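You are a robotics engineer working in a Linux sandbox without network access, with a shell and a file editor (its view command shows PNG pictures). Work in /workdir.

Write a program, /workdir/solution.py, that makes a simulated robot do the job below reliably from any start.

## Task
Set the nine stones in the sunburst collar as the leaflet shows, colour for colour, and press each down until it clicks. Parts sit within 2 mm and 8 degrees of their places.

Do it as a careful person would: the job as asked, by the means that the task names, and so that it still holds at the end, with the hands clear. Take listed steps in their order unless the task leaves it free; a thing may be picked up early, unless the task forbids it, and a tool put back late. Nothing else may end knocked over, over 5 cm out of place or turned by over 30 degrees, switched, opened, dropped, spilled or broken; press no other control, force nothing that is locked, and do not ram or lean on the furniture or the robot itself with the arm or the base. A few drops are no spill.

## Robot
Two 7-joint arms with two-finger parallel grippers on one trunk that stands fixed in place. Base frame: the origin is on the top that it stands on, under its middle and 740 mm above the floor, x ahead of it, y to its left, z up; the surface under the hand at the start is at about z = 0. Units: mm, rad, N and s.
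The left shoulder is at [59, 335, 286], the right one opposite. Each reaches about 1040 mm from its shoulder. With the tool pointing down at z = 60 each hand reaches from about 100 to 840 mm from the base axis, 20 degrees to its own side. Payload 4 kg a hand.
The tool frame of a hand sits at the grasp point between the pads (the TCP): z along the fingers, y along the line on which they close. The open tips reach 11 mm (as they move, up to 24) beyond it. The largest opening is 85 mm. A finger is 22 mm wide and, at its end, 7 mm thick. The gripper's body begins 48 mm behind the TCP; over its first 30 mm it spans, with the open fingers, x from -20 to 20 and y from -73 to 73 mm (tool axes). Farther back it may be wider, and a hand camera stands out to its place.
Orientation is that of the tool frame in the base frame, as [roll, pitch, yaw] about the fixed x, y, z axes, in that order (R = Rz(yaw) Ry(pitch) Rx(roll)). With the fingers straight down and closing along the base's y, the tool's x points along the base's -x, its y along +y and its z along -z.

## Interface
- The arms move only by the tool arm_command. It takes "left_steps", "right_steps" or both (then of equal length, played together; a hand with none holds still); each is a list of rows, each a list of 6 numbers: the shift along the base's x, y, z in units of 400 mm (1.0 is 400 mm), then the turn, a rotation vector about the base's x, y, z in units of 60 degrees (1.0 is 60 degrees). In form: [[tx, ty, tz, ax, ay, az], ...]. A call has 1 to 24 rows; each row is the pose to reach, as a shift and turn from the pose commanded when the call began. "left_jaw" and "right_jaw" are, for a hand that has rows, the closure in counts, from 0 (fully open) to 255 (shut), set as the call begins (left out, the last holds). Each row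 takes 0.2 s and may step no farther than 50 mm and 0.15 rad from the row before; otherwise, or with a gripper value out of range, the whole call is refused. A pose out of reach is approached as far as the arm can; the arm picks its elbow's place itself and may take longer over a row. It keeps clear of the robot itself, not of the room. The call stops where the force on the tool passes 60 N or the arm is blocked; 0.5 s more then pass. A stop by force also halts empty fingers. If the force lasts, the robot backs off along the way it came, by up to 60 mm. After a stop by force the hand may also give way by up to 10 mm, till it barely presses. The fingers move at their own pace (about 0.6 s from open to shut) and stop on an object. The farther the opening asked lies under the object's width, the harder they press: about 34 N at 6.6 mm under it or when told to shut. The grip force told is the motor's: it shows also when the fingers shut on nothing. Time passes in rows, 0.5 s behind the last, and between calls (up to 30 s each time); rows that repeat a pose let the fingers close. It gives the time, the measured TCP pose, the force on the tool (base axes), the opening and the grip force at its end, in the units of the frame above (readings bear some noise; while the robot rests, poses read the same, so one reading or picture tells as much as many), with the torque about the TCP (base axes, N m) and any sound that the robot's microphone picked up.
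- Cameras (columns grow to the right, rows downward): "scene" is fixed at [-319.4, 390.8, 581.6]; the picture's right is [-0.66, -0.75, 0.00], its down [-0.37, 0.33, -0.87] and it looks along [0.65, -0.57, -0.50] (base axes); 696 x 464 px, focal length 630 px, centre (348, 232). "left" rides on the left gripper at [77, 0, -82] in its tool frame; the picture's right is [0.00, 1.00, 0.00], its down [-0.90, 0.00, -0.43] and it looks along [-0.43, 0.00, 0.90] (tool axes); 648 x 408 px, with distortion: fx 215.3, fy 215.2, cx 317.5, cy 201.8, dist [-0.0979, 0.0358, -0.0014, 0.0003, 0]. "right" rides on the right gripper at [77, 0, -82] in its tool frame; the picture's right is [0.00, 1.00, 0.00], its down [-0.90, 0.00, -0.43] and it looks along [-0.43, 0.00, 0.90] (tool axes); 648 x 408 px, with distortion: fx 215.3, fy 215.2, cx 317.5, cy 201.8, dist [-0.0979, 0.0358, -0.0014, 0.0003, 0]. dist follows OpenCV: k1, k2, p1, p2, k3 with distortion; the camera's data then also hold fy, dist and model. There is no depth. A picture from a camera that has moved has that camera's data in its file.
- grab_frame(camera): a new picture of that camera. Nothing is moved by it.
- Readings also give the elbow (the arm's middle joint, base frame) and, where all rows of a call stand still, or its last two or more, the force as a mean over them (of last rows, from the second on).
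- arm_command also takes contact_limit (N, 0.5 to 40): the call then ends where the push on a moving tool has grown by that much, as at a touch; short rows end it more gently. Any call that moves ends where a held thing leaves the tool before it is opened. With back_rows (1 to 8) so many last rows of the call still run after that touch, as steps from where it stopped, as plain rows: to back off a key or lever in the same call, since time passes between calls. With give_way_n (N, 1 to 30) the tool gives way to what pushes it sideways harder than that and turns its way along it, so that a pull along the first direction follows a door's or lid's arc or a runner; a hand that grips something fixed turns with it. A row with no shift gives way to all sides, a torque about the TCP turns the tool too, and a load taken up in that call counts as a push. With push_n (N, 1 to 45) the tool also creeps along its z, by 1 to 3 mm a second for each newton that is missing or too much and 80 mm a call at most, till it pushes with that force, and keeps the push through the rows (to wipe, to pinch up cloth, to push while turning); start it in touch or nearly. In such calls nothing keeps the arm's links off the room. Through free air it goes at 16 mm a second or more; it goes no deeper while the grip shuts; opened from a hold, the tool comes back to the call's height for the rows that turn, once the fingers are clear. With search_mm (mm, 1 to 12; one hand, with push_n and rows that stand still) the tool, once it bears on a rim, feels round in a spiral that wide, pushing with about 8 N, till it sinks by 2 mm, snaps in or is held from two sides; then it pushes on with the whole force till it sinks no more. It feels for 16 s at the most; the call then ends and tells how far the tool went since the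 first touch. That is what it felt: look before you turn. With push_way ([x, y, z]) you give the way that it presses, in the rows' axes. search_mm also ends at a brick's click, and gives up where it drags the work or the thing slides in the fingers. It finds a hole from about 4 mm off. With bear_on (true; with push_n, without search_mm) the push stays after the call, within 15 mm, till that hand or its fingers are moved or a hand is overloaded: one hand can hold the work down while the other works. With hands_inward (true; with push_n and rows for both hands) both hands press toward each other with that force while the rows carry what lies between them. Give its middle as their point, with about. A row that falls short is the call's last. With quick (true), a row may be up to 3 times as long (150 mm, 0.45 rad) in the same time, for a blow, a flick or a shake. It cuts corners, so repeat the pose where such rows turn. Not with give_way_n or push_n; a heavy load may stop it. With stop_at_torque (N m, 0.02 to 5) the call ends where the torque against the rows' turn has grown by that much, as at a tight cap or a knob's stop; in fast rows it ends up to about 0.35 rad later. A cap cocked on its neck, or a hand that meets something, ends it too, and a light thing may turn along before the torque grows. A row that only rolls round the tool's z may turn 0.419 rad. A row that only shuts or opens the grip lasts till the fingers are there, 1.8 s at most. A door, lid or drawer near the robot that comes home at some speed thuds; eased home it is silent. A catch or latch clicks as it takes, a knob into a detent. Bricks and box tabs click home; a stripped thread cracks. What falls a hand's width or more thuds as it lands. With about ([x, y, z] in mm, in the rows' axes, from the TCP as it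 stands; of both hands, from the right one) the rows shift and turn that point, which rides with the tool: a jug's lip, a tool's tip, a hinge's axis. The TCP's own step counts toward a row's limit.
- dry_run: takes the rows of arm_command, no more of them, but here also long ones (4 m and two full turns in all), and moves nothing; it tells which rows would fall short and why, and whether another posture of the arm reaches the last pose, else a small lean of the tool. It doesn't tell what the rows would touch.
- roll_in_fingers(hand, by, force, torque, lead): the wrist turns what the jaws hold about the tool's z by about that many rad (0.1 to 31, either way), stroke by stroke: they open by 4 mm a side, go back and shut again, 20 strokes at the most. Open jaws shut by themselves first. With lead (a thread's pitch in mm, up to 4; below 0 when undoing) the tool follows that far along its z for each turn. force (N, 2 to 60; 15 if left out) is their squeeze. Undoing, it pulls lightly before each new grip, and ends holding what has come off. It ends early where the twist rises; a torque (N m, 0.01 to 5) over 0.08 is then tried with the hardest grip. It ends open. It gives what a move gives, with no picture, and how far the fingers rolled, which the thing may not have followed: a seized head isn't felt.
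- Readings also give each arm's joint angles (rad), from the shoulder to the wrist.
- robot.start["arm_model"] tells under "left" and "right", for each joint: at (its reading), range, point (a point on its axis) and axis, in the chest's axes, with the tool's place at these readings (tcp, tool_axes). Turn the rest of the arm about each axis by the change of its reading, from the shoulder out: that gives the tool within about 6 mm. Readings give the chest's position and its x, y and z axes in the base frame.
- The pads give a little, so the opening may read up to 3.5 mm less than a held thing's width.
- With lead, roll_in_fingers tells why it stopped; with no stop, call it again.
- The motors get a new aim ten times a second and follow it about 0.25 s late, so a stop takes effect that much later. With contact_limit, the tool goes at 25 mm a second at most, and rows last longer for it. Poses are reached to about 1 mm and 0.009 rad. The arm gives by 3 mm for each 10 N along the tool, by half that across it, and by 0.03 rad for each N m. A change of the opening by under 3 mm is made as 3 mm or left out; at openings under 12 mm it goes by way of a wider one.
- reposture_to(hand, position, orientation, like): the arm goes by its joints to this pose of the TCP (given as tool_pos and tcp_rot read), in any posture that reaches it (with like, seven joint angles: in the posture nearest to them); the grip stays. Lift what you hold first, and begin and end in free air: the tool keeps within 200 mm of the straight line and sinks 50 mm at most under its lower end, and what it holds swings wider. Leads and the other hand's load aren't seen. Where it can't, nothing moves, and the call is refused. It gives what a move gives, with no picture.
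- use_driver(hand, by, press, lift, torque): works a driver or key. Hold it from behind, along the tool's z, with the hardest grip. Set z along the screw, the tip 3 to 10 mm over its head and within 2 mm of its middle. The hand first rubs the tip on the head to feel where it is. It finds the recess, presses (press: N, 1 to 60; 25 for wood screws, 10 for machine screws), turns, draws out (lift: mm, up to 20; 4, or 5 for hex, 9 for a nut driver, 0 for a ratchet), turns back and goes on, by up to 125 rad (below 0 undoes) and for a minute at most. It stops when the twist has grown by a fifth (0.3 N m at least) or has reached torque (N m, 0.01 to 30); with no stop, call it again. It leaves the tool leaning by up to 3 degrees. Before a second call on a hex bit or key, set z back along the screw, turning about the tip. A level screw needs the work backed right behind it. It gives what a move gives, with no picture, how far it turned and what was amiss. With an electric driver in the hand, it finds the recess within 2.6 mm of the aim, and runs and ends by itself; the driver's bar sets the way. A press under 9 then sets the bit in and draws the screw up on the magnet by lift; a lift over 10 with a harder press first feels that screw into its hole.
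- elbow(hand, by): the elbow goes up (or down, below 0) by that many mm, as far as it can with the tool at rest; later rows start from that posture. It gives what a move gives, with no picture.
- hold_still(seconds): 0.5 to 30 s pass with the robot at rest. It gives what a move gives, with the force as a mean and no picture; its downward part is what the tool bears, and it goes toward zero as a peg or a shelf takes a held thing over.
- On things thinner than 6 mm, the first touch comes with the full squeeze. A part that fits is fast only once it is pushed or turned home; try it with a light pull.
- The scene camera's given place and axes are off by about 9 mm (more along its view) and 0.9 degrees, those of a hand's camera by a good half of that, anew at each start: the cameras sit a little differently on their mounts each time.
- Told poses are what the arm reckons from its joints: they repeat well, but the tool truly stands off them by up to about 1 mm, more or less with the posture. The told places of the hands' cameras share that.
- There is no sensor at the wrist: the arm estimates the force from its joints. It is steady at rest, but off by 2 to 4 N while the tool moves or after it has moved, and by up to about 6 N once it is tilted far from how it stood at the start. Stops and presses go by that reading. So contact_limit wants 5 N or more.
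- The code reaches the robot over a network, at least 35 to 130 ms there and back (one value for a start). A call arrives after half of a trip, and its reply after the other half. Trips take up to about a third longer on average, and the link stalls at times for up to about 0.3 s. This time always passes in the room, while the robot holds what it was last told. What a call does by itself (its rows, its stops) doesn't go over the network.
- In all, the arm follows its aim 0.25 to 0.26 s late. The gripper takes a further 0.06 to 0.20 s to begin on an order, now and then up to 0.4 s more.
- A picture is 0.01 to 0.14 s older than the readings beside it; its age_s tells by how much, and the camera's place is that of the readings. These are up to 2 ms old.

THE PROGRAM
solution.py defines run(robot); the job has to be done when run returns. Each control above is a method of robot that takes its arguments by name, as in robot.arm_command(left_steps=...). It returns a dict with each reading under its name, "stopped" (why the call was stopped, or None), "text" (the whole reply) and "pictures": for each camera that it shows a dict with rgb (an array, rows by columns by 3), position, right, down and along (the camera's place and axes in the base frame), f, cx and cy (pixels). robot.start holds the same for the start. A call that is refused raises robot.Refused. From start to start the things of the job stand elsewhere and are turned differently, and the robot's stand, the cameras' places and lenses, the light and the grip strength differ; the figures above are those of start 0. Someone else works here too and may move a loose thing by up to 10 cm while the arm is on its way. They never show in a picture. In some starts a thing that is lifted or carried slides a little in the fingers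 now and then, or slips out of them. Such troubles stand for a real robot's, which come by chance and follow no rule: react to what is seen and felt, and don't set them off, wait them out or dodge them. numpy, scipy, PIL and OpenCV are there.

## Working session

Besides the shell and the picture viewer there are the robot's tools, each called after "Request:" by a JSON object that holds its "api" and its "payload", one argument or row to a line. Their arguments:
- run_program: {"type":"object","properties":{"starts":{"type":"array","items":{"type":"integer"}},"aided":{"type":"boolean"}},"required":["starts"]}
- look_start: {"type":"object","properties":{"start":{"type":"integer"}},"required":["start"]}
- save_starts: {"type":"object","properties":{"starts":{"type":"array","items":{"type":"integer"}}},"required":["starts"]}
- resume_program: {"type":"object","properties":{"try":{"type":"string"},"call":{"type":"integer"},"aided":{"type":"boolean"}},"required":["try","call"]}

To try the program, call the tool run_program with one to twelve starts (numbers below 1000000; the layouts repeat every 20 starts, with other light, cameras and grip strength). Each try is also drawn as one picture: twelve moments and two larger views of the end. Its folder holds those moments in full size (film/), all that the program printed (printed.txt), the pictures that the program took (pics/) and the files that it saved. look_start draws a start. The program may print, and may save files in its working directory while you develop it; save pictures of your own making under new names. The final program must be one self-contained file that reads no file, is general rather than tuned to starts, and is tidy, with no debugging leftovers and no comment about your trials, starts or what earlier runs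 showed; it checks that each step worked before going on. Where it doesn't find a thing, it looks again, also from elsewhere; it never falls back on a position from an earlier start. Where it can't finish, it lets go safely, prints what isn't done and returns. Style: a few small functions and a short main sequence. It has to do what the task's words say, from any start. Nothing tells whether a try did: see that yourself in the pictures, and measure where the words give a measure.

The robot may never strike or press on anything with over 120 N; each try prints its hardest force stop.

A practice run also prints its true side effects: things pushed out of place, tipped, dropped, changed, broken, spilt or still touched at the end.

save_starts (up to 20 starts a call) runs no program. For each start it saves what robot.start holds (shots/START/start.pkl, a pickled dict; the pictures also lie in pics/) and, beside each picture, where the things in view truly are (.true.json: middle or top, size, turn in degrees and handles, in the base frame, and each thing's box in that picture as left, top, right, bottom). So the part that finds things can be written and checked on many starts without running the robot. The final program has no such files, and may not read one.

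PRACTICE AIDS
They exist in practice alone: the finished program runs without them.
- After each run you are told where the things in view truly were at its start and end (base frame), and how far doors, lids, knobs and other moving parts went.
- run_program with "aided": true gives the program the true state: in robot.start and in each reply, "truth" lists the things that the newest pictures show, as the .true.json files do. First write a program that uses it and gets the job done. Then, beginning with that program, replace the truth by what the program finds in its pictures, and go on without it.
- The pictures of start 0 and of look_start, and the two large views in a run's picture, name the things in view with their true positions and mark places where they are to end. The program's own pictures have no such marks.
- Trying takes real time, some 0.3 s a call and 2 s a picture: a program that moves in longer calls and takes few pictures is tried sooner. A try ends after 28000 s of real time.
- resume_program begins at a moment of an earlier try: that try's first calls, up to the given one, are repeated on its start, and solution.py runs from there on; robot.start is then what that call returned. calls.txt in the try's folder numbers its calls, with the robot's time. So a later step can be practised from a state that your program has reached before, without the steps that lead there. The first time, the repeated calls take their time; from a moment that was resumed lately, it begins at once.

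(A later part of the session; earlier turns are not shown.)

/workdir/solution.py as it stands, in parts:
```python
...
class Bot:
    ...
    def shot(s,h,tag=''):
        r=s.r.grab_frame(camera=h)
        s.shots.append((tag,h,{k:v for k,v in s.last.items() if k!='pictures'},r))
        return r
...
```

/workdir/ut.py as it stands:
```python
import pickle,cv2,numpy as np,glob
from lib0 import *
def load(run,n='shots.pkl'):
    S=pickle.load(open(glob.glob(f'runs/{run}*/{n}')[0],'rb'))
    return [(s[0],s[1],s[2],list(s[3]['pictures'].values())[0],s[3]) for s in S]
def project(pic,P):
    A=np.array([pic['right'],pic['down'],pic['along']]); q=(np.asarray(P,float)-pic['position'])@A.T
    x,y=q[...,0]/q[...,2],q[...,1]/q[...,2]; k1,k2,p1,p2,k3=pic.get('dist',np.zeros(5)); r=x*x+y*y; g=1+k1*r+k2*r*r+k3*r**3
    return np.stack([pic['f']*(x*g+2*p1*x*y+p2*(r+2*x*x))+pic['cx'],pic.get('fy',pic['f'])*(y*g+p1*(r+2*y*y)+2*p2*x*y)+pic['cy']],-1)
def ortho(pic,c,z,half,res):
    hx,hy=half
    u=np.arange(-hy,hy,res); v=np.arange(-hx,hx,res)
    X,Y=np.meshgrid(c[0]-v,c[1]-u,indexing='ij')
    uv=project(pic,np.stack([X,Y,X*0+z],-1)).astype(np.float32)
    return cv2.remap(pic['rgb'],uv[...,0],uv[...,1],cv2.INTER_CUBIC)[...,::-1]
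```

View /workdir/v/a.png

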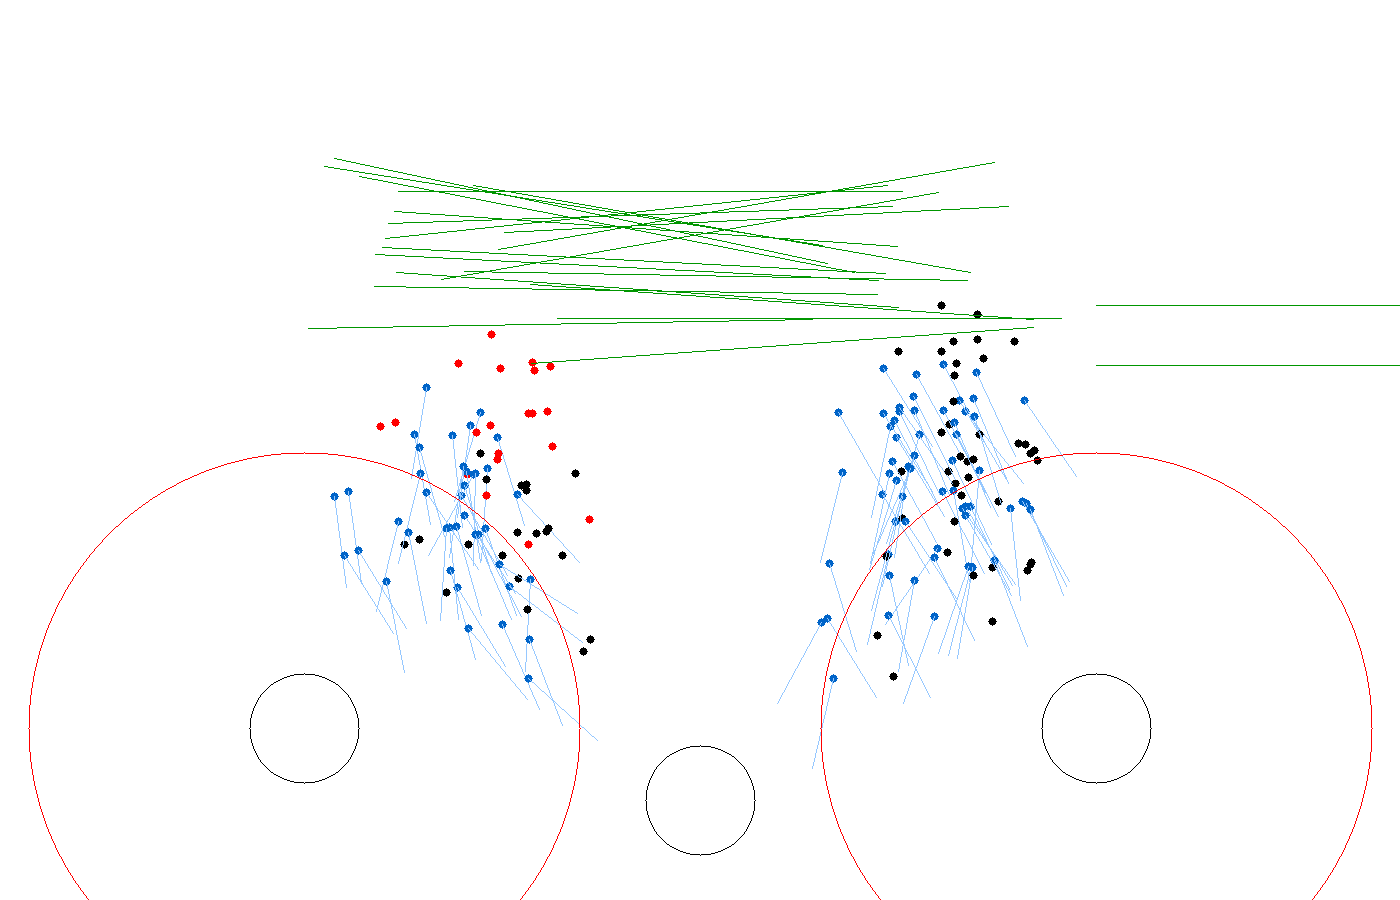

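```bash
cd /workdir; cat > lib1.py <<'E'
import numpy as np, pickle, cv2
from scipy.spatial.transform import Rotation as Rot
DOWN=np.diag([-1.,1,-1])
def ori(yaw=0,pitch=0): return Rot.from_euler('ZY',[yaw,pitch],degrees=True).as_matrix()@DOWN
def extra(r): return [l[:110] for l in r['text'].split('\n') if not l.startswith(('t:','left_','right_','chest','truth')) and 'joints allow' not in l]
SHOTS=[]
class Hand:
    def __init__(s,robot,name):
        s.r=robot; s.n=name; s.side=1 if name=='left' else -1; s.last=robot.start; s.sync(); s.yaw=0; s.pitch=0
    def pose(s): return np.array(s.last[s.n+'_tool_pos'],float), Rot.from_euler('xyz',s.last[s.n+'_tcp_rot']).as_matrix()
    def sync(s): s.p,s.R=s.pose()
    def log(s,tag):
        q,Q=s.pose(); h=s.n
        print(tag,h[0],np.round(s.p,1),round(s.yaw),'err',np.round(q-s.p,1),np.round(Rot.from_matrix(Q@s.R.T).as_rotvec(),3),'w',s.last[h+'_gripper_width'],s.last[h+'_grip_force'],'F',s.last[h+'_contact_force'],'t',s.last['t'],np.round(s.last[h+'_joint angles'],1),extra(s.last))
    def go(s,p,yaw=None,pitch=0,jaw=None,step=40,hold=0,**kw):
        yaw=s.yaw if yaw is None else yaw; p=np.array(p,float); d=p-s.p
        n=int(max(1,np.ceil(np.linalg.norm(d)/step),np.ceil(np.hypot(yaw-s.yaw,pitch-s.pitch)/8)))
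        if n+hold>24:
            s.go(s.p+d/2,(yaw+s.yaw)/2,(pitch+s.pitch)/2,jaw,step,**kw); return s.go(p,yaw,pitch,jaw,step,hold,**kw)
        rows=[]
        for i in range(n+hold):
            f=min(1,(i+1)/n); R=ori(s.yaw+f*(yaw-s.yaw),s.pitch+f*(pitch-s.pitch))
            rows.append(list(np.r_[d*f/400,Rot.from_matrix(R@s.R.T).as_rotvec()/(np.pi/3)]))
        a={s.n+'_steps':rows}
        if jaw is not None: a[s.n+'_jaw']=int(jaw)
        s.last=s.r.arm_command(**a,**kw)
        if s.last['stopped'] and d@d>0: p=s.p+d*((s.pose()[0]-s.p)@d)/(d@d)
        s.p,s.R,s.yaw,s.pitch=p,R,yaw,pitch
        s.log('go'); return s.last
    def jump(s,p,yaw):
        az=np.arctan2(p[1]-s.side*335,p[0]-60); R=ori(yaw)
        like=[-s.side*az,0.2,0,1.7,0,1.2,np.pi-s.side*(np.radians(yaw)-az)]
        s.last=s.r.reposture_to(hand=s.n,position=list(map(float,p)),orientation=list(Rot.from_matrix(R).as_euler('xyz')),like=like)
        s.p,s.R,s.yaw,s.pitch=np.array(p,float),R,yaw,0; s.log('jump')
    def park(s): s.go([260,s.side*480,320],s.side*90)
    def shot(s,tag=''):
        r=s.r.grab_frame(camera=s.n); s.last=r
        SHOTS.append((tag,s.n,{k:v for k,v in r.items() if k!='pictures'},r)); return r
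def project(pic,P):
    A=np.array([pic['right'],pic['down'],pic['along']]); q=(np.asarray(P,float)-pic['position'])@A.T
    x,y=q[...,0]/q[...,2],q[...,1]/q[...,2]; k1,k2,p1,p2,k3=pic.get('dist',np.zeros(5)); r=x*x+y*y; g=1+k1*r+k2*r*r+k3*r**3
    return np.stack([pic['f']*(x*g+2*p1*x*y+p2*(r+2*x*x))+pic['cx'],pic.get('fy',pic['f'])*(y*g+p1*(r+2*y*y)+2*p2*x*y)+pic['cy']],-1)
E
cat lib1.py > solution.py; cat >> solution.py <<'E'
SEATS=[('red',0,0),('white',-34.4,0),('black',-18.6,28.6),('black',-18.6,-28.6),('purple',-49.6,37.1),('purple',-49.6,-37.1),('teal',-19.1,60.7),('teal',-61.3,0),('teal',-19.1,-60.7)]
def near(r,p,name):
    T=[t for t in r['truth'] if t['name']==name]
    return min(T,key=lambda t:np.linalg.norm(np.array(t['centre'][:2])-p[:2])) if T else None
def brief(t): return t and (t['name'],t['centre'],t['yaw'],t['tilt'])
def run(robot):
    try: job(robot)
    finally: pickle.dump(SHOTS,open('shots.pkl','wb'))
def job(robot):
    L,R=Hand(robot,'left'),Hand(robot,'right')
    for h in (L,R):
        h.go([330,h.p[1],340]); h.jump([260,h.side*480,320],h.side*90)
    stones=[]
    for h in (L,R):
        h.go([330,0,300],0); h.go([300,0,180],0,20); r=h.shot('survey')
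        c=np.array(near(r,np.zeros(3),'sunburst collar')['centre'])*[1,1,0]
        for yaw,pitch,z in ((0,0,100),(0,22,110),(80,0,90),(160,0,90)):
            h.go(c+[0,0,z],yaw*h.side,pitch); h.shot('cal')
        h.go(c+[0,0,120],0)
        h.go([310,-h.side*190,150],0,15); r=h.shot('tray'); pic=r['pictures'][h.n]
        for t in r['truth']:
            if t['name'] in('drop stone','round stone','square stone') and (t['centre'][1]-c[1])*h.side<0:
                a,b,cc,d=t['box']; col=np.median(pic['rgb'][max(b+3,0):d-3,max(a+3,0):cc-3].reshape(-1,3),0)
                k={'r':'red','s':'white' if t['centre'][1]>c[1] else 'black','d':None}[t['name'][0]]
                if not k: k='purple' if col[0]>col[1] else 'teal'
                stones.append((k,t,h)); print(k,col,brief(t))
        h.go([330,0,300],0); h.park()
    cur=None
    for k,dx,dy in SEATS:
        O=[s for s in stones if s[0]==k]
        if not O: print('NONE',k); continue
        s=min(O,key=lambda s:s[2] is not cur); stones.remove(s); _,t,h=s
        if h is not cur:
            if cur: cur.go([330,0,300],0); cur.park()
            h.go([330,0,300],0); cur=h
        print('==',k,brief(t))
        for i in range(3):
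            sym={'r':30,'s':90,'d':360}[t['name'][0]]; yaw=(t['yaw']+90+sym/2)%sym-sym/2; p=np.array(t['centre'])*[1,1,0]
            h.go(p+[0,0,80],yaw,jaw=150); t2=near(h.shot('pre '+k),p,t['name'])
            if t2['centre']==t['centre']: break
            print('MOVED',brief(t2)); t=t2
        h.go(p+[0,0,32.5]); h.shot('at '+k); h.go(h.p,jaw=255,hold=2)
        h.go(p+[0,0,72]); print('LIFT',brief(near(h.shot('lift '+k),p,t['name'])))
        q=c+[34+dx,dy,0]
        h.go(q+[0,0,72],0); r=h.shot('over '+k); t2=near(r,q,t['name']); print('OVER',brief(t2))
        off=np.array(t2['centre'])-h.pose()[0]
        if np.linalg.norm(off[:2])>12 or t2['centre'][2]<38: print('LOST'); h.go(h.p+[0,0,40],jaw=150); h.shot('lost'); continue
        q[:2]-=off[:2]; dyaw=-((t2['yaw']+90+sym/2)%sym-sym/2)
        for o in [(0,0),(1.2,0),(-1.2,0),(0,1.2),(0,-1.2)]:
            h.go(q+[*o,62],dyaw); h.go(q+[*o,52],step=1,contact_limit=7)
            if h.pose()[0][2]<57: break
        r=h.go(h.p-[0,0,16],step=1,contact_limit=28)
        print('SET','snap' in r['text'],o,brief(near(h.shot('set '+k),q,t['name'])))
        h.go(h.p,jaw=int(255-(h.last[h.n+'_gripper_width']+8)*3),hold=2); h.go(q+[0,0,80])
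    cur.go(c+[0,0,100],0); cur.shot('end'); cur.go([330,0,300],0)
E
```

```text
(no output)
```

Request:
{"api": "run_program", "payload": {
  "starts": [1],
  "aided": true
}}

```text
start 1: the program crashed; ended at 45 s after 18 calls; force stops 0; side effects: none; picture: runs/007_start1/film.png
truly, at the start (base frame, mm): round stone middle [271.0, 194.0, 10.0], turned -127.0 degrees; square stone middle [235.0, -169.0, 10.0], turned -129.0 degrees; square stone middle [173.0, 211.0, 10.0], turned -70.0 degrees; square stone middle [137.0, -148.0, 10.0], turned -93.0 degrees; drop stone middle [148.0, -101.0, 10.0], turned -118.0 degrees; drop stone middle [232.0, 251.0, 10.0], turned -104.0 degrees; drop stone middle [197.0, -108.0, 10.0], turned -73.0 degrees; drop stone middle [187.0, -158.0, 10.0], turned -78.0 degrees; drop stone middle [182.0, 261.0, 10.0], turned -79.0 degrees; collar leaflet middle [521.0, 37.0, 133.0], turned -94.0 degrees; sunburst collar middle [261.0, 45.0, 27.0], turned -90.0 degrees; spare stone middle [248.0, -119.0, 10.0], turned -82.0 degrees; stone tray middle [191.0, -134.0, 5.0], turned -102.0 degrees; spare stone middle [222.0, 203.0, 10.0], turned -115.0 degrees; stone tray middle [226.0, 227.0, 5.0], turned -100.0 degrees; spare bead middle [315.0, -281.0, 11.0], turned -90.0 degrees
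truly, at the end (base frame, mm): round stone middle [271.0, 194.0, 10.0], turned -127.0 degrees; square stone middle [235.0, -169.0, 10.0], turned -129.0 degrees; square stone middle [173.0, 211.0, 10.0], turned -70.0 degrees; square stone middle [137.0, -148.0, 10.0], turned -93.0 degrees; drop stone middle [148.0, -101.0, 10.0], turned -118.0 degrees; drop stone middle [232.0, 251.0, 10.0], turned -104.0 degrees; drop stone middle [197.0, -108.0, 10.0], turned -73.0 degrees; drop stone middle [187.0, -158.0, 10.0], turned -78.0 degrees; drop stone middle [182.0, 261.0, 10.0], turned -79.0 degrees; spare bead middle [315.0, -281.0, 11.0], turned -90.0 degrees; spare stone middle [248.0, -119.0, 10.0], turned -82.0 degrees; ribbed bead middle [265.0, -281.0, 8.0], turned -90.0 degrees; drum bead middle [215.0, -281.0, 12.0], turned -90.0 degrees; bead tray middle [265.0, -305.0, 5.0], turned -90.0 degrees; stone tray middle [191.0, -134.0, 5.0], turned -102.0 degrees; ring bead middle [315.0, -329.0, 8.0], turned -90.0 degrees
go l [330.  447.7 340. ] 0 err [-0.6  0.1 -0.2] [ 0.001 -0.003 -0.002] w 85.1 0.1 F [-1.1, 0.7, 0.9] t 1.7 [ 0.9 -0.2  1.1  1.8  0.2  1.4 -2.9] []
jump l [260. 480. 320.] 90 err [ 0.2  0.3 -0.2] [0.002 0.002 0.003] w 85.1 0.0 F [-0.6, -0.6, 0.7] t 17.3 [-0.8 -0.1 -0.1  1.9 -0.   1.3  2.2] []
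go r [330.    3.9 340. ] 0 err [0.  0.1 0.2] [-0.001 -0.002 -0.002] w 85.1 0.2 F [-0.1, -0.2, -1.8] t 18.4 [ 0.9  0.3 -0.   1.4  0.   1.4  2.2] []
jump r [ 260. -480.  320.] -90 err [ 0.  -0.3  0. ] [0.002 0.001 0.   ] w 85.1 0.1 F [0.2, 0.2, -1.5] t 23.4 [-0.7 -0.1 -0.1  1.9 -0.   1.3  2.2] []
go l [330.   0. 300.] 0 err [ 0.3  1.  -0.3] [0.004 0.    0.002] w 85.1 0.1 F [-0.2, -1.1, 1.8] t 27.4 [ 0.2  0.5 -1.   1.5  0.4  1.4  1.9] []
go l [300.   0. 180.] 0 err [ 0.3 -0.   0.4] [ 0.001 -0.007 -0.001] w 85.1 0.1 F [-1.3, 0.6, -0.2] t 29.6 [ 0.2  0.7 -0.9  1.6  0.3  1.3  2. ] []
go l [261.  45. 100.] 0 err [0.2 0.  0.3] [0.    0.002 0.   ] w 85.1 0.0 F [-0.8, 0.1, 2.5] t 31.1 [ 0.4  0.6 -0.8  2.1  0.6  0.7  1.6] []
go l [261.  45. 110.] 0 err [ 0.3 -0.2  0.2] [-0.001 -0.002 -0.003] w 85.1 0.1 F [-3.1, -1.0, 0.2] t 32.5 [ 0.1  0.8 -0.9  1.9  0.4  1.   1.9] []
go l [261.  45.  90.] 80 err [ 0.1 -0.7  0.3] [0.002 0.001 0.003] w 85.1 0.0 F [-1.1, -0.4, 1.6] t 35.4 [ 0.7  0.5 -0.3  2.1  0.3  0.6  0.5] []
go l [261.  45.  90.] 160 err [ 0.3  0.1 -0.4] [-0.001  0.002  0.004] w 85.1 0.1 F [-0.6, -0.8, 1.0] t 38.2 [ 1.   0.4  0.1  2.1 -0.1  0.6 -0.5] []
go l [261.  45. 120.] 0 err [0.5 0.2 0.8] [ 0.002  0.002 -0.004] w 85.1 0.1 F [-0.7, -0.8, 0.8] t 42.9 [ 0.4  0.5 -0.7  2.1  0.5  0.7  1.7] []
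go l [ 310. -190.  150.] 0 err [-0.7  0.  -0.8] [ 0.002  0.003 -0.002] w 85.1 0.0 F [-2.3, 0.4, 0.7] t 44.9 [ 0.7  1.  -0.7  1.   0.3  1.4  1.9] []
Traceback (most recent call last):
  File "solution.py", line 49, in run
    try: job(robot)
         ~~~^^^^^^^
  File "solution.py", line 65, in job
    a,b,cc,d=t['box']; col=np.median(pic['rgb'][max(b+3,0):d-3,max(a+3,0):cc-3].reshape(-1,3),0)
             ~^^^^^^^
KeyError: 'box'
```

```bash
cd /workdir; head -48 runs/007*/printed.txt | cut -c1-230;  grep -E "^[A-Z=]" runs/007*/printed.txt
```

```text
go l [330.  447.7 340. ] 0 err [-0.6  0.1 -0.2] [ 0.001 -0.003 -0.002] w 85.1 0.1 F [-1.1, 0.7, 0.9] t 1.7 [ 0.9 -0.2  1.1  1.8  0.2  1.4 -2.9] []
jump l [260. 480. 320.] 90 err [ 0.2  0.3 -0.2] [0.002 0.002 0.003] w 85.1 0.0 F [-0.6, -0.6, 0.7] t 17.3 [-0.8 -0.1 -0.1  1.9 -0.   1.3  2.2] []
go r [330.    3.9 340. ] 0 err [0.  0.1 0.2] [-0.001 -0.002 -0.002] w 85.1 0.2 F [-0.1, -0.2, -1.8] t 18.4 [ 0.9  0.3 -0.   1.4  0.   1.4  2.2] []
jump r [ 260. -480.  320.] -90 err [ 0.  -0.3  0. ] [0.002 0.001 0.   ] w 85.1 0.1 F [0.2, 0.2, -1.5] t 23.4 [-0.7 -0.1 -0.1  1.9 -0.   1.3  2.2] []
go l [330.   0. 300.] 0 err [ 0.3  1.  -0.3] [0.004 0.    0.002] w 85.1 0.1 F [-0.2, -1.1, 1.8] t 27.4 [ 0.2  0.5 -1.   1.5  0.4  1.4  1.9] []
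go l [300.   0. 180.] 0 err [ 0.3 -0.   0.4] [ 0.001 -0.007 -0.001] w 85.1 0.1 F [-1.3, 0.6, -0.2] t 29.6 [ 0.2  0.7 -0.9  1.6  0.3  1.3  2. ] []
go l [261.  45. 100.] 0 err [0.2 0.  0.3] [0.    0.002 0.   ] w 85.1 0.0 F [-0.8, 0.1, 2.5] t 31.1 [ 0.4  0.6 -0.8  2.1  0.6  0.7  1.6] []
go l [261.  45. 110.] 0 err [ 0.3 -0.2  0.2] [-0.001 -0.002 -0.003] w 85.1 0.1 F [-3.1, -1.0, 0.2] t 32.5 [ 0.1  0.8 -0.9  1.9  0.4  1.   1.9] []
go l [261.  45.  90.] 80 err [ 0.1 -0.7  0.3] [0.002 0.001 0.003] w 85.1 0.0 F [-1.1, -0.4, 1.6] t 35.4 [ 0.7  0.5 -0.3  2.1  0.3  0.6  0.5] []
go l [261.  45.  90.] 160 err [ 0.3  0.1 -0.4] [-0.001  0.002  0.004] w 85.1 0.1 F [-0.6, -0.8, 1.0] t 38.2 [ 1.   0.4  0.1  2.1 -0.1  0.6 -0.5] []
go l [261.  45. 120.] 0 err [0.5 0.2 0.8] [ 0.002  0.002 -0.004] w 85.1 0.1 F [-0.7, -0.8, 0.8] t 42.9 [ 0.4  0.5 -0.7  2.1  0.5  0.7  1.7] []
go l [ 310. -190.  150.] 0 err [-0.7  0.  -0.8] [ 0.002  0.003 -0.002] w 85.1 0.0 F [-2.3, 0.4, 0.7] t 44.9 [ 0.7  1.  -0.7  1.   0.3  1.4  1.9] []
Traceback (most recent call last):
  File "solution.py", line 49, in run
    try: job(robot)
         ~~~^^^^^^^
  File "solution.py", line 65, in job
    a,b,cc,d=t['box']; col=np.median(pic['rgb'][max(b+3,0):d-3,max(a+3,0):cc-3].reshape(-1,3),0)
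             ~^^^^^^^
KeyError: 'box'
Traceback (most recent call last):
KeyError: 'box'
```

```bash
cd /workdir; python3 - <<'E'
s=open('solution.py').read()
s=s.replace("a,b,cc,d=t['box']; col=np.median(pic['rgb'][max(b+3,0):d-3,max(a+3,0):cc-3].reshape(-1,3),0)",
"g=np.mgrid[-16:17,-16:17,0:1].reshape(3,-1).T+t['centre']; uv=np.clip(project(pic,g).astype(int),0,[647,407]); px=pic['rgb'][uv[:,1],uv[:,0]].astype(float); col=px[np.argsort(-np.ptp(px,axis=1))[:60]].mean(0)")
open('solution.py','w').write(s)
E
cp solution.py aided1.py
```

```text
(no output)
```

Request:
{"api": "run_program", "payload": {
  "starts": [1],
  "aided": true
}}

```text
start 1: the program crashed; ended at 89 s after 46 calls; force stops 0; side effects: stone is still touched; picture: runs/008_start1/film.png
truly, at the start (base frame, mm): round stone middle [271.0, 194.0, 10.0], turned -127.0 degrees; square stone middle [235.0, -169.0, 10.0], turned -129.0 degrees; square stone middle [173.0, 211.0, 10.0], turned -70.0 degrees; square stone middle [137.0, -148.0, 10.0], turned -93.0 degrees; drop stone middle [148.0, -101.0, 10.0], turned -118.0 degrees; drop stone middle [232.0, 251.0, 10.0], turned -104.0 degrees; drop stone middle [197.0, -108.0, 10.0], turned -73.0 degrees; drop stone middle [187.0, -158.0, 10.0], turned -78.0 degrees; drop stone middle [182.0, 261.0, 10.0], turned -79.0 degrees; collar leaflet middle [521.0, 37.0, 133.0], turned -94.0 degrees; sunburst collar middle [261.0, 45.0, 27.0], turned -90.0 degrees; spare stone middle [248.0, -119.0, 10.0], turned -82.0 degrees; stone tray middle [191.0, -134.0, 5.0], turned -102.0 degrees; spare stone middle [222.0, 203.0, 10.0], turned -115.0 degrees; stone tray middle [226.0, 227.0, 5.0], turned -100.0 degrees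; spare bead middle [315.0, -281.0, 11.0], turned -90.0 degrees
truly, at the end (base frame, mm): round stone middle [295.0, 45.0, 49.0], turned -120.0 degrees; square stone middle [235.0, -169.0, 10.0], turned -129.0 degrees; square stone middle [173.0, 211.0, 10.0], turned -70.0 degrees; square stone middle [137.0, -148.0, 10.0], turned -93.0 degrees; drop stone middle [148.0, -101.0, 10.0], turned -118.0 degrees; drop stone middle [232.0, 251.0, 10.0], turned -104.0 degrees; drop stone middle [197.0, -108.0, 10.0], turned -73.0 degrees; drop stone middle [187.0, -158.0, 10.0], turned -78.0 degrees; drop stone middle [182.0, 261.0, 10.0], turned -79.0 degrees; sunburst collar middle [261.0, 45.0, 27.0], turned -90.0 degrees; spare stone middle [248.0, -119.0, 10.0], turned -82.0 degrees; spare stone middle [222.0, 203.0, 10.0], turned -115.0 degrees; stone tray middle [226.0, 227.0, 5.0], turned -100.0 degrees; collar leaflet middle [521.0, 37.0, 133.0], turned -94.0 degrees; stone tray middle [191.0, -134.0, 5.0], turned -102.0 degrees; spare bead middle [315.0, -281.0, 11.0], turned -90.0 degrees
 -0.   ] w 85.1 0.0 F [0.0, 0.8, 0.3] t 70.8 [ 0.7  1.  -0.7  1.   0.4  1.4  1.8] []
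red [134.46666667  33.01666667  35.45      ] ('round stone', [271.0, 194.0, 10.0], -127.0, 0)
white [140.91666667 138.65       127.86666667] ('square stone', [173.0, 211.0, 10.0], -70.0, 0)
purple [ 74.28333333  45.63333333 118.21666667] ('drop stone', [232.0, 251.0, 10.0], -104.0, 0)
teal [ 29.01666667 105.05       109.61666667] ('drop stone', [182.0, 261.0, 10.0], -79.0, 0)
go r [330.   0. 300.] 0 err [-0.6 -0.3  0.3] [-0.    -0.001 -0.001] w 85.1 0.0 F [-0.2, 0.1, -1.4] t 73.1 [ 0.3  0.4 -0.8  1.5  0.3  1.4  2. ] []
go r [ 260. -480.  320.] -90 err [-0.2 -0.6 -0.5] [ 0.002  0.    -0.002] w 85.1 0.0 F [-0.7, 0.7, -2.4] t 76.4 [-0.6 -0.1  0.   1.9  0.   1.3  2.2] []
go r [330.   0. 300.] 0 err [-0.4  0.7 -0.5] [-0.004  0.002  0.002] w 85.1 0.1 F [-0.8, 0.1, -0.2] t 79.8 [ 0.3  0.4 -0.9  1.5  0.3  1.4  2. ] []
== red ('round stone', [271.0, 194.0, 10.0], -127.0, 0)
go r [271. 194.  80.] -7 err [0.8 0.4 1. ] [-0.002 -0.004  0.004] w 35.0 0.1 F [1.4, 1.5, -1.5] t 82.8 [ 0.9  0.9 -0.6  1.3  0.6  1.1  1.4] []
go r [271.  194.   32.5] -7 err [0.  0.  0.3] [-0.002 -0.004  0.004] w 35.0 0.1 F [-1.2, 0.7, 0.0] t 83.9 [ 0.9  1.  -0.6  1.4  0.6  1.   1.4] []
go r [271.  194.   32.5] -7 err [ 0.  -0.3  0.3] [-0.002 -0.004  0.004] w 19.8 26.1 F [-1.4, 0.4, -0.4] t 86.4 [ 0.9  1.  -0.6  1.4  0.6  1.   1.4] []
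go r [271. 194.  72.] -7 err [ 0.4 -0.3  0.3] [ 0.    -0.003  0.002] w 19.8 25.7 F [-1.0, 0.5, -1.7] t 87.2 [ 0.9  0.9 -0.6  1.4  0.6  1.   1.4] []
LIFT ('round stone', [272.0, 194.0, 50.0], -127.0, 0)
go r [295.  45.  72.] 0 err [-0.5 -0.3  0.3] [ 0.002 -0.002  0.004] w 19.8 25.5 F [0.5, 0.6, -0.5] t 88.8 [ 0.6  0.7 -0.7  1.8  0.6  0.8  1.6] []
OVER ('round stone', [295.0, 45.0, 49.0], -120.0, 0)
Traceback (most recent call last):
  File "solution.py", line 49, in run
    try: job(robot)
         ~~~^^^^^^^
  File "solution.py", line 88, in job
    off=np.array(t2['centre'])-h.pose()[0]
                               ~~~~~~^^
  File "solution.py", line 10, in pose
    def pose(s): return np.array(s.last[s.n+'_tool_pos'],float), Rot.from_euler('xyz',s.last[s.n+'_tcp_rot']).as_matrix()
                                 ~~~~~~^^^^^^^^^^^^^^^^^
KeyError: 'right_tool_pos'
```

```bash
cd /workdir; grep -E "^[A-Z=]|reach|heard" runs/008*/printed.txt | cut -c1-250
```

```text
== red ('round stone', [271.0, 194.0, 10.0], -127.0, 0)
LIFT ('round stone', [272.0, 194.0, 50.0], -127.0, 0)
OVER ('round stone', [295.0, 45.0, 49.0], -120.0, 0)
Traceback (most recent call last):
KeyError: 'right_tool_pos'
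```

```bash
cd /workdir; python3 - <<'E'
s=open('solution.py').read()
s=s.replace("r=s.r.grab_frame(camera=s.n); s.last=r","r=s.r.grab_frame(camera=s.n)").replace("{k:v for k,v in r.items() if k!='pictures'},r)","{k:v for k,v in s.last.items() if k!='pictures'},r)")
open('solution.py','w').write(s)
from ut import *
S=load('005'); print({k:v for k,v in S[3][4].items() if k not in('pictures','truth')})
E
cp solution.py aided1.py
```

```text
{'stopped': None, 'text': 'taken', 'taken': ''}
```

Request:
{"api": "run_program", "payload": {
  "starts": [1],
  "aided": true
}}

```text
start 1: the program ran to its end; ended at 276 s after 184 calls; force stops 0; side effects: none; picture: runs/009_start1/film.png
truly, at the start (base frame, mm): round stone middle [271.0, 194.0, 10.0], turned -127.0 degrees; square stone middle [235.0, -169.0, 10.0], turned -129.0 degrees; square stone middle [173.0, 211.0, 10.0], turned -70.0 degrees; square stone middle [137.0, -148.0, 10.0], turned -93.0 degrees; drop stone middle [148.0, -101.0, 10.0], turned -118.0 degrees; drop stone middle [232.0, 251.0, 10.0], turned -104.0 degrees; drop stone middle [197.0, -108.0, 10.0], turned -73.0 degrees; drop stone middle [187.0, -158.0, 10.0], turned -78.0 degrees; drop stone middle [182.0, 261.0, 10.0], turned -79.0 degrees; collar leaflet middle [521.0, 37.0, 133.0], turned -94.0 degrees; sunburst collar middle [261.0, 45.0, 27.0], turned -90.0 degrees; spare stone middle [248.0, -119.0, 10.0], turned -82.0 degrees; stone tray middle [191.0, -134.0, 5.0], turned -102.0 degrees; spare stone middle [222.0, 203.0, 10.0], turned -115.0 degrees; stone tray middle [226.0, 227.0, 5.0], turned -100.0 degrees; spare bead middle [315.0, -281.0, 11.0], turned -90.0 degrees
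truly, at the end (base frame, mm): round stone middle [295.0, 44.0, 33.0], turned -120.0 degrees; square stone middle [276.0, 73.0, 33.0], turned -90.0 degrees; square stone middle [261.0, 44.0, 33.0], turned -90.0 degrees; square stone middle [276.0, 16.0, 33.0], turned -90.0 degrees; drop stone middle [234.0, 44.0, 33.0], turned -90.0 degrees; drop stone middle [246.0, 8.0, 33.0], turned -90.0 degrees; drop stone middle [276.0, -16.0, 33.0], turned -91.0 degrees; drop stone middle [246.0, 81.0, 33.0], turned -90.0 degrees; drop stone middle [276.0, 104.0, 33.0], turned -90.0 degrees; charm bar middle [260.0, -442.0, 94.0], turned -90.0 degrees; sunburst collar middle [261.0, 44.0, 27.0], turned -90.0 degrees; collar leaflet middle [521.0, 37.0, 133.0], turned -94.0 degrees; barrel bead middle [265.0, -551.0, 10.0], turned -90.0 degrees; barrel bead middle [315.0, -551.0, 11.0], turned -90.0 degrees; spare stone middle [248.0, -119.0, 10.0], turned -82.0 degrees; bead tray middle [265.0, -575.0, 5.0], turned -90.0 degrees
1  0.004] w 24.3 0.1 F [-1.1, -0.1, 0.3] t 256.6 [ 0.6  0.6 -0.6  2.2  0.7  0.5  1.5] []
go l [234.2  45.6  80. ] -1 err [-0.7 -0.2 -0.3] [ 0.004 -0.001  0.002] w 24.3 0.1 F [-2.5, 0.3, -0.6] t 257.4 [ 0.5  0.6 -0.7  2.2  0.6  0.6  1.5] []
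== teal ('drop stone', [197.0, -108.0, 10.0], -73.0, 0)
go l [ 197. -108.   80.] 17 err [-0.4 -0.7  0.2] [0.007 0.002 0.002] w 35.3 0.0 F [-1.3, -0.4, 1.4] t 258.9 [ 0.9  0.7 -0.6  1.8  0.5  0.8  1.1] []
go l [ 197.  -108.    32.5] 17 err [-0.8 -0.3 -0.3] [ 0.006  0.002 -0.   ] w 35.3 0.0 F [-1.1, -0.7, 1.6] t 260.1 [ 0.9  0.8 -0.5  1.8  0.6  0.7  1.1] []
go l [ 197.  -108.    32.5] 17 err [-0.6 -0.1 -0.2] [0.006 0.002 0.002] w 15.6 25.9 F [-1.3, -0.4, 1.4] t 261.9 [ 0.9  0.8 -0.5  1.8  0.6  0.7  1.1] []
go l [ 197. -108.   72.] 17 err [-0.2  0.1 -0.1] [0.005 0.003 0.002] w 15.6 26.3 F [-0.3, -1.0, 0.6] t 262.7 [ 0.9  0.7 -0.6  1.8  0.5  0.8  1.1] []
LIFT ('drop stone', [197.0, -108.0, 50.0], -74.0, 0)
go l [275.9 -15.7  72. ] 0 err [-0.4 -0.4  0.3] [0.004 0.002 0.004] w 15.6 25.9 F [-1.2, -0.5, -0.2] t 264.2 [ 0.6  0.7 -0.6  1.9  0.6  0.7  1.6] []
OVER ('drop stone', [276.0, -16.0, 50.0], -90.0, 0)
go l [275.4 -15.8  62. ] 0 err [-0.2  0.  -0.9] [ 0.006 -0.    -0.002] w 15.6 26.2 F [-1.0, -1.5, 0.9] t 265.2 [ 0.6  0.7 -0.6  1.9  0.6  0.7  1.5] []
go l [275.4 -15.8  56.1] 0 err [ 0.1 -0.3  0. ] [ 0.006 -0.    -0.004] w 15.6 25.1 F [-1.8, 0.2, 1.5] t 267.4 [ 0.6  0.7 -0.6  2.   0.6  0.7  1.5] ['stopped in row 8 (left hand): the force on the tool changed by as much as was asked; the commanded pose now li']
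go l [275.4 -15.8  54.3] 0 err [ 0.3 -0.1  0. ] [ 0.004 -0.    -0.004] w 15.6 25.2 F [-1.4, 0.4, 2.9] t 270.9 [ 0.6  0.7 -0.6  2.   0.6  0.7  1.5] ['heard: snap', 'stopped in row 14 (left hand): the force on the tool changed by as much as was asked; the commanded pose now l']
SET True (0, 0) ('drop stone', [276.0, -16.0, 33.0], -91.0, 0)
go l [275.4 -15.8  54.3] 0 err [ 0.4 -0.2  0.3] [ 0.002 -0.    -0.004] w 24.3 0.2 F [-1.3, -0.5, 2.8] t 272.5 [ 0.6  0.7 -0.6  2.   0.6  0.7  1.5] []
go l [275.4 -15.8  80. ] 0 err [-0.5 -0.3 -0.5] [ 0.002 -0.    -0.002] w 24.3 0.1 F [-1.4, -1.5, 0.7] t 273.3 [ 0.6  0.7 -0.7  1.9  0.6  0.7  1.6] []
go l [261.  45. 100.] 0 err [-0.3  0.5  0.3] [-0.001 -0.002 -0.004] w 24.3 0.0 F [-0.9, 0.2, 1.7] t 274.3 [ 0.4  0.5 -0.7  2.1  0.6  0.7  1.6] []
go l [330.   0. 300.] 0 err [-0.5 -0.5  0.2] [ 0.002 -0.    -0.004] w 24.3 0.0 F [-1.2, -0.2, -1.2] t 276.2 [ 0.3  0.4 -0.9  1.5  0.3  1.4  1.9] []
```

```bash
cd /workdir; grep -E "^[A-Z=]|reach|heard" runs/009*/printed.txt | sed -E 's/err.* w / w /; s/ t [0-9.]+ \[[^]]*\]//'| cut -c1-250
```

```text
== red ('round stone', [271.0, 194.0, 10.0], -127.0, 0)
LIFT ('round stone', [271.0, 195.0, 50.0], -127.0, 0)
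OVER ('round stone', [295.0, 45.0, 50.0], -120.0, 0)
go r [294.9  44.6  53.8] 0  w 19.8 25.6 F [-0.2, -0.2, 1.4] ['heard: snap', 'stopped in row 16 (right hand): the force on the tool changed by as much as was asked; the commanded pose now ']
SET True (0, 0) ('round stone', [295.0, 45.0, 33.0], -120.0, 0)
== white ('square stone', [173.0, 211.0, 10.0], -70.0, 0)
LIFT ('square stone', [173.0, 211.0, 50.0], -71.0, 1)
OVER ('square stone', [260.0, 45.0, 49.0], -90.0, 1)
go r [261.2  44.8  53.8] 0  w 14.1 26.3 F [-1.5, -2.2, 0.5] ['heard: snap', 'stopped in row 15 (right hand): the force on the tool changed by as much as was asked; the commanded pose now ']
SET True (0, 0) ('square stone', [261.0, 46.0, 33.0], -90.0, 1)
== black ('square stone', [235.0, -169.0, 10.0], -129.0, 0)
LIFT ('square stone', [235.0, -169.0, 49.0], -130.0, 1)
OVER ('square stone', [276.0, 74.0, 48.0], -91.0, 1)
go l [276.3  73.5  54.2] 1  w 14.1 25.9 F [-1.4, 0.2, 1.7] ['heard: snap', 'stopped in row 15 (left hand): the force on the tool changed by as much as was asked; the commanded pose now l']
SET True (0, 0) ('square stone', [276.0, 73.0, 33.0], -89.0, 0)
== black ('square stone', [137.0, -148.0, 10.0], -93.0, 0)
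LIFT ('square stone', [136.0, -149.0, 50.0], -92.0, 0)
OVER ('square stone', [276.0, 17.0, 49.0], -90.0, 0)
go l [277.1  16.2  54.1] 0  w 14.1 25.7 F [-1.4, 0.4, 2.8] ['heard: snap', 'stopped in row 15 (left hand): the force on the tool changed by as much as was asked; the commanded pose now l']
SET True (0, 0) ('square stone', [277.0, 16.0, 33.0], -90.0, 0)
== purple ('drop stone', [187.0, -158.0, 10.0], -78.0, 0)
LIFT ('drop stone', [187.0, -158.0, 50.0], -79.0, 1)
OVER ('drop stone', [245.0, 82.0, 50.0], -90.0, 1)
go l [245.7  82.7  54.1] 0  w 15.6 25.8 F [-0.3, 0.5, 3.7] ['heard: snap', 'stopped in row 13 (left hand): the force on the tool changed by as much as was asked; the commanded pose now l']
SET True (0, 0) ('drop stone', [246.0, 82.0, 33.0], -90.0, 0)
== purple ('drop stone', [232.0, 251.0, 10.0], -104.0, 0)
LIFT ('drop stone', [232.0, 252.0, 50.0], -103.0, 0)
OVER ('drop stone', [245.0, 8.0, 50.0], -89.0, 0)
go r [245.6   7.5  53.7] -1  w 15.6 25.5 F [0.0, 0.7, 2.0] ['heard: snap', 'stopped in row 16 (right hand): the force on the tool changed by as much as was asked; the commanded pose now ']
SET True (0, 0) ('drop stone', [246.0, 9.0, 33.0], -90.0, 0)
== teal ('drop stone', [182.0, 261.0, 10.0], -79.0, 0)
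LIFT ('drop stone', [182.0, 261.0, 50.0], -80.0, 0)
OVER ('drop stone', [276.0, 106.0, 50.0], -91.0, 0)
go r [275.2 105.3  53.7] 1  w 15.6 25.7 F [-1.4, 1.2, 0.6] ['heard: snap', 'stopped in row 16 (right hand): the force on the tool changed by as much as was asked; the commanded pose now ']
SET True (0, 0) ('drop stone', [276.0, 106.0, 33.0], -90.0, 0)
== teal ('drop stone', [148.0, -101.0, 10.0], -118.0, 0)
LIFT ('drop stone', [147.0, -101.0, 50.0], -117.0, 0)
OVER ('drop stone', [233.0, 45.0, 50.0], -89.0, 0)
go l [234.2  45.6  54.3] -1  w 15.6 25.9 F [-1.2, 0.5, 1.3] ['heard: snap', 'stopped in row 12 (left hand): the force on the tool changed by as much as was asked; the commanded pose now l']
SET True (0, 0) ('drop stone', [234.0, 45.0, 33.0], -90.0, 0)
== teal ('drop stone', [197.0, -108.0, 10.0], -73.0, 0)
LIFT ('drop stone', [197.0, -108.0, 50.0], -74.0, 0)
OVER ('drop stone', [276.0, -16.0, 50.0], -90.0, 0)
go l [275.4 -15.8  54.3] 0  w 15.6 25.2 F [-1.4, 0.4, 2.9] ['heard: snap', 'stopped in row 14 (left hand): the force on the tool changed by as much as was asked; the commanded pose now l']
SET True (0, 0) ('drop stone', [276.0, -16.0, 33.0], -91.0, 0)
```

```bash
cd /workdir; python3 - <<'E'
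s=open('solution.py').read()
s=s.replace("SHOTS=[]\n","SHOTS=[]\nimport builtins\nLOG=open('log.txt','w')\ndef print(*a): builtins.print(*a,file=LOG,flush=True)\n")
s=s.replace("print('LOST'); h.go(h.p+[0,0,40],jaw=150); h.shot('lost'); continue","print('LOST'); h.go(h.p+[0,0,40],jaw=150); print('LOSTAT',[brief(x) for x in h.shot('lost')['truth'] if x['name']==t['name']]); continue")
s=s.replace("off=np.array(t2['centre'])-h.pose()[0]","off=np.array(t2['centre'] if t2 else [0,0,0])-h.pose()[0]; print('OFF',off.round(1))")
open('solution.py','w').write(s)
E
cp solution.py aided1.py
```

```text
(no output)
```

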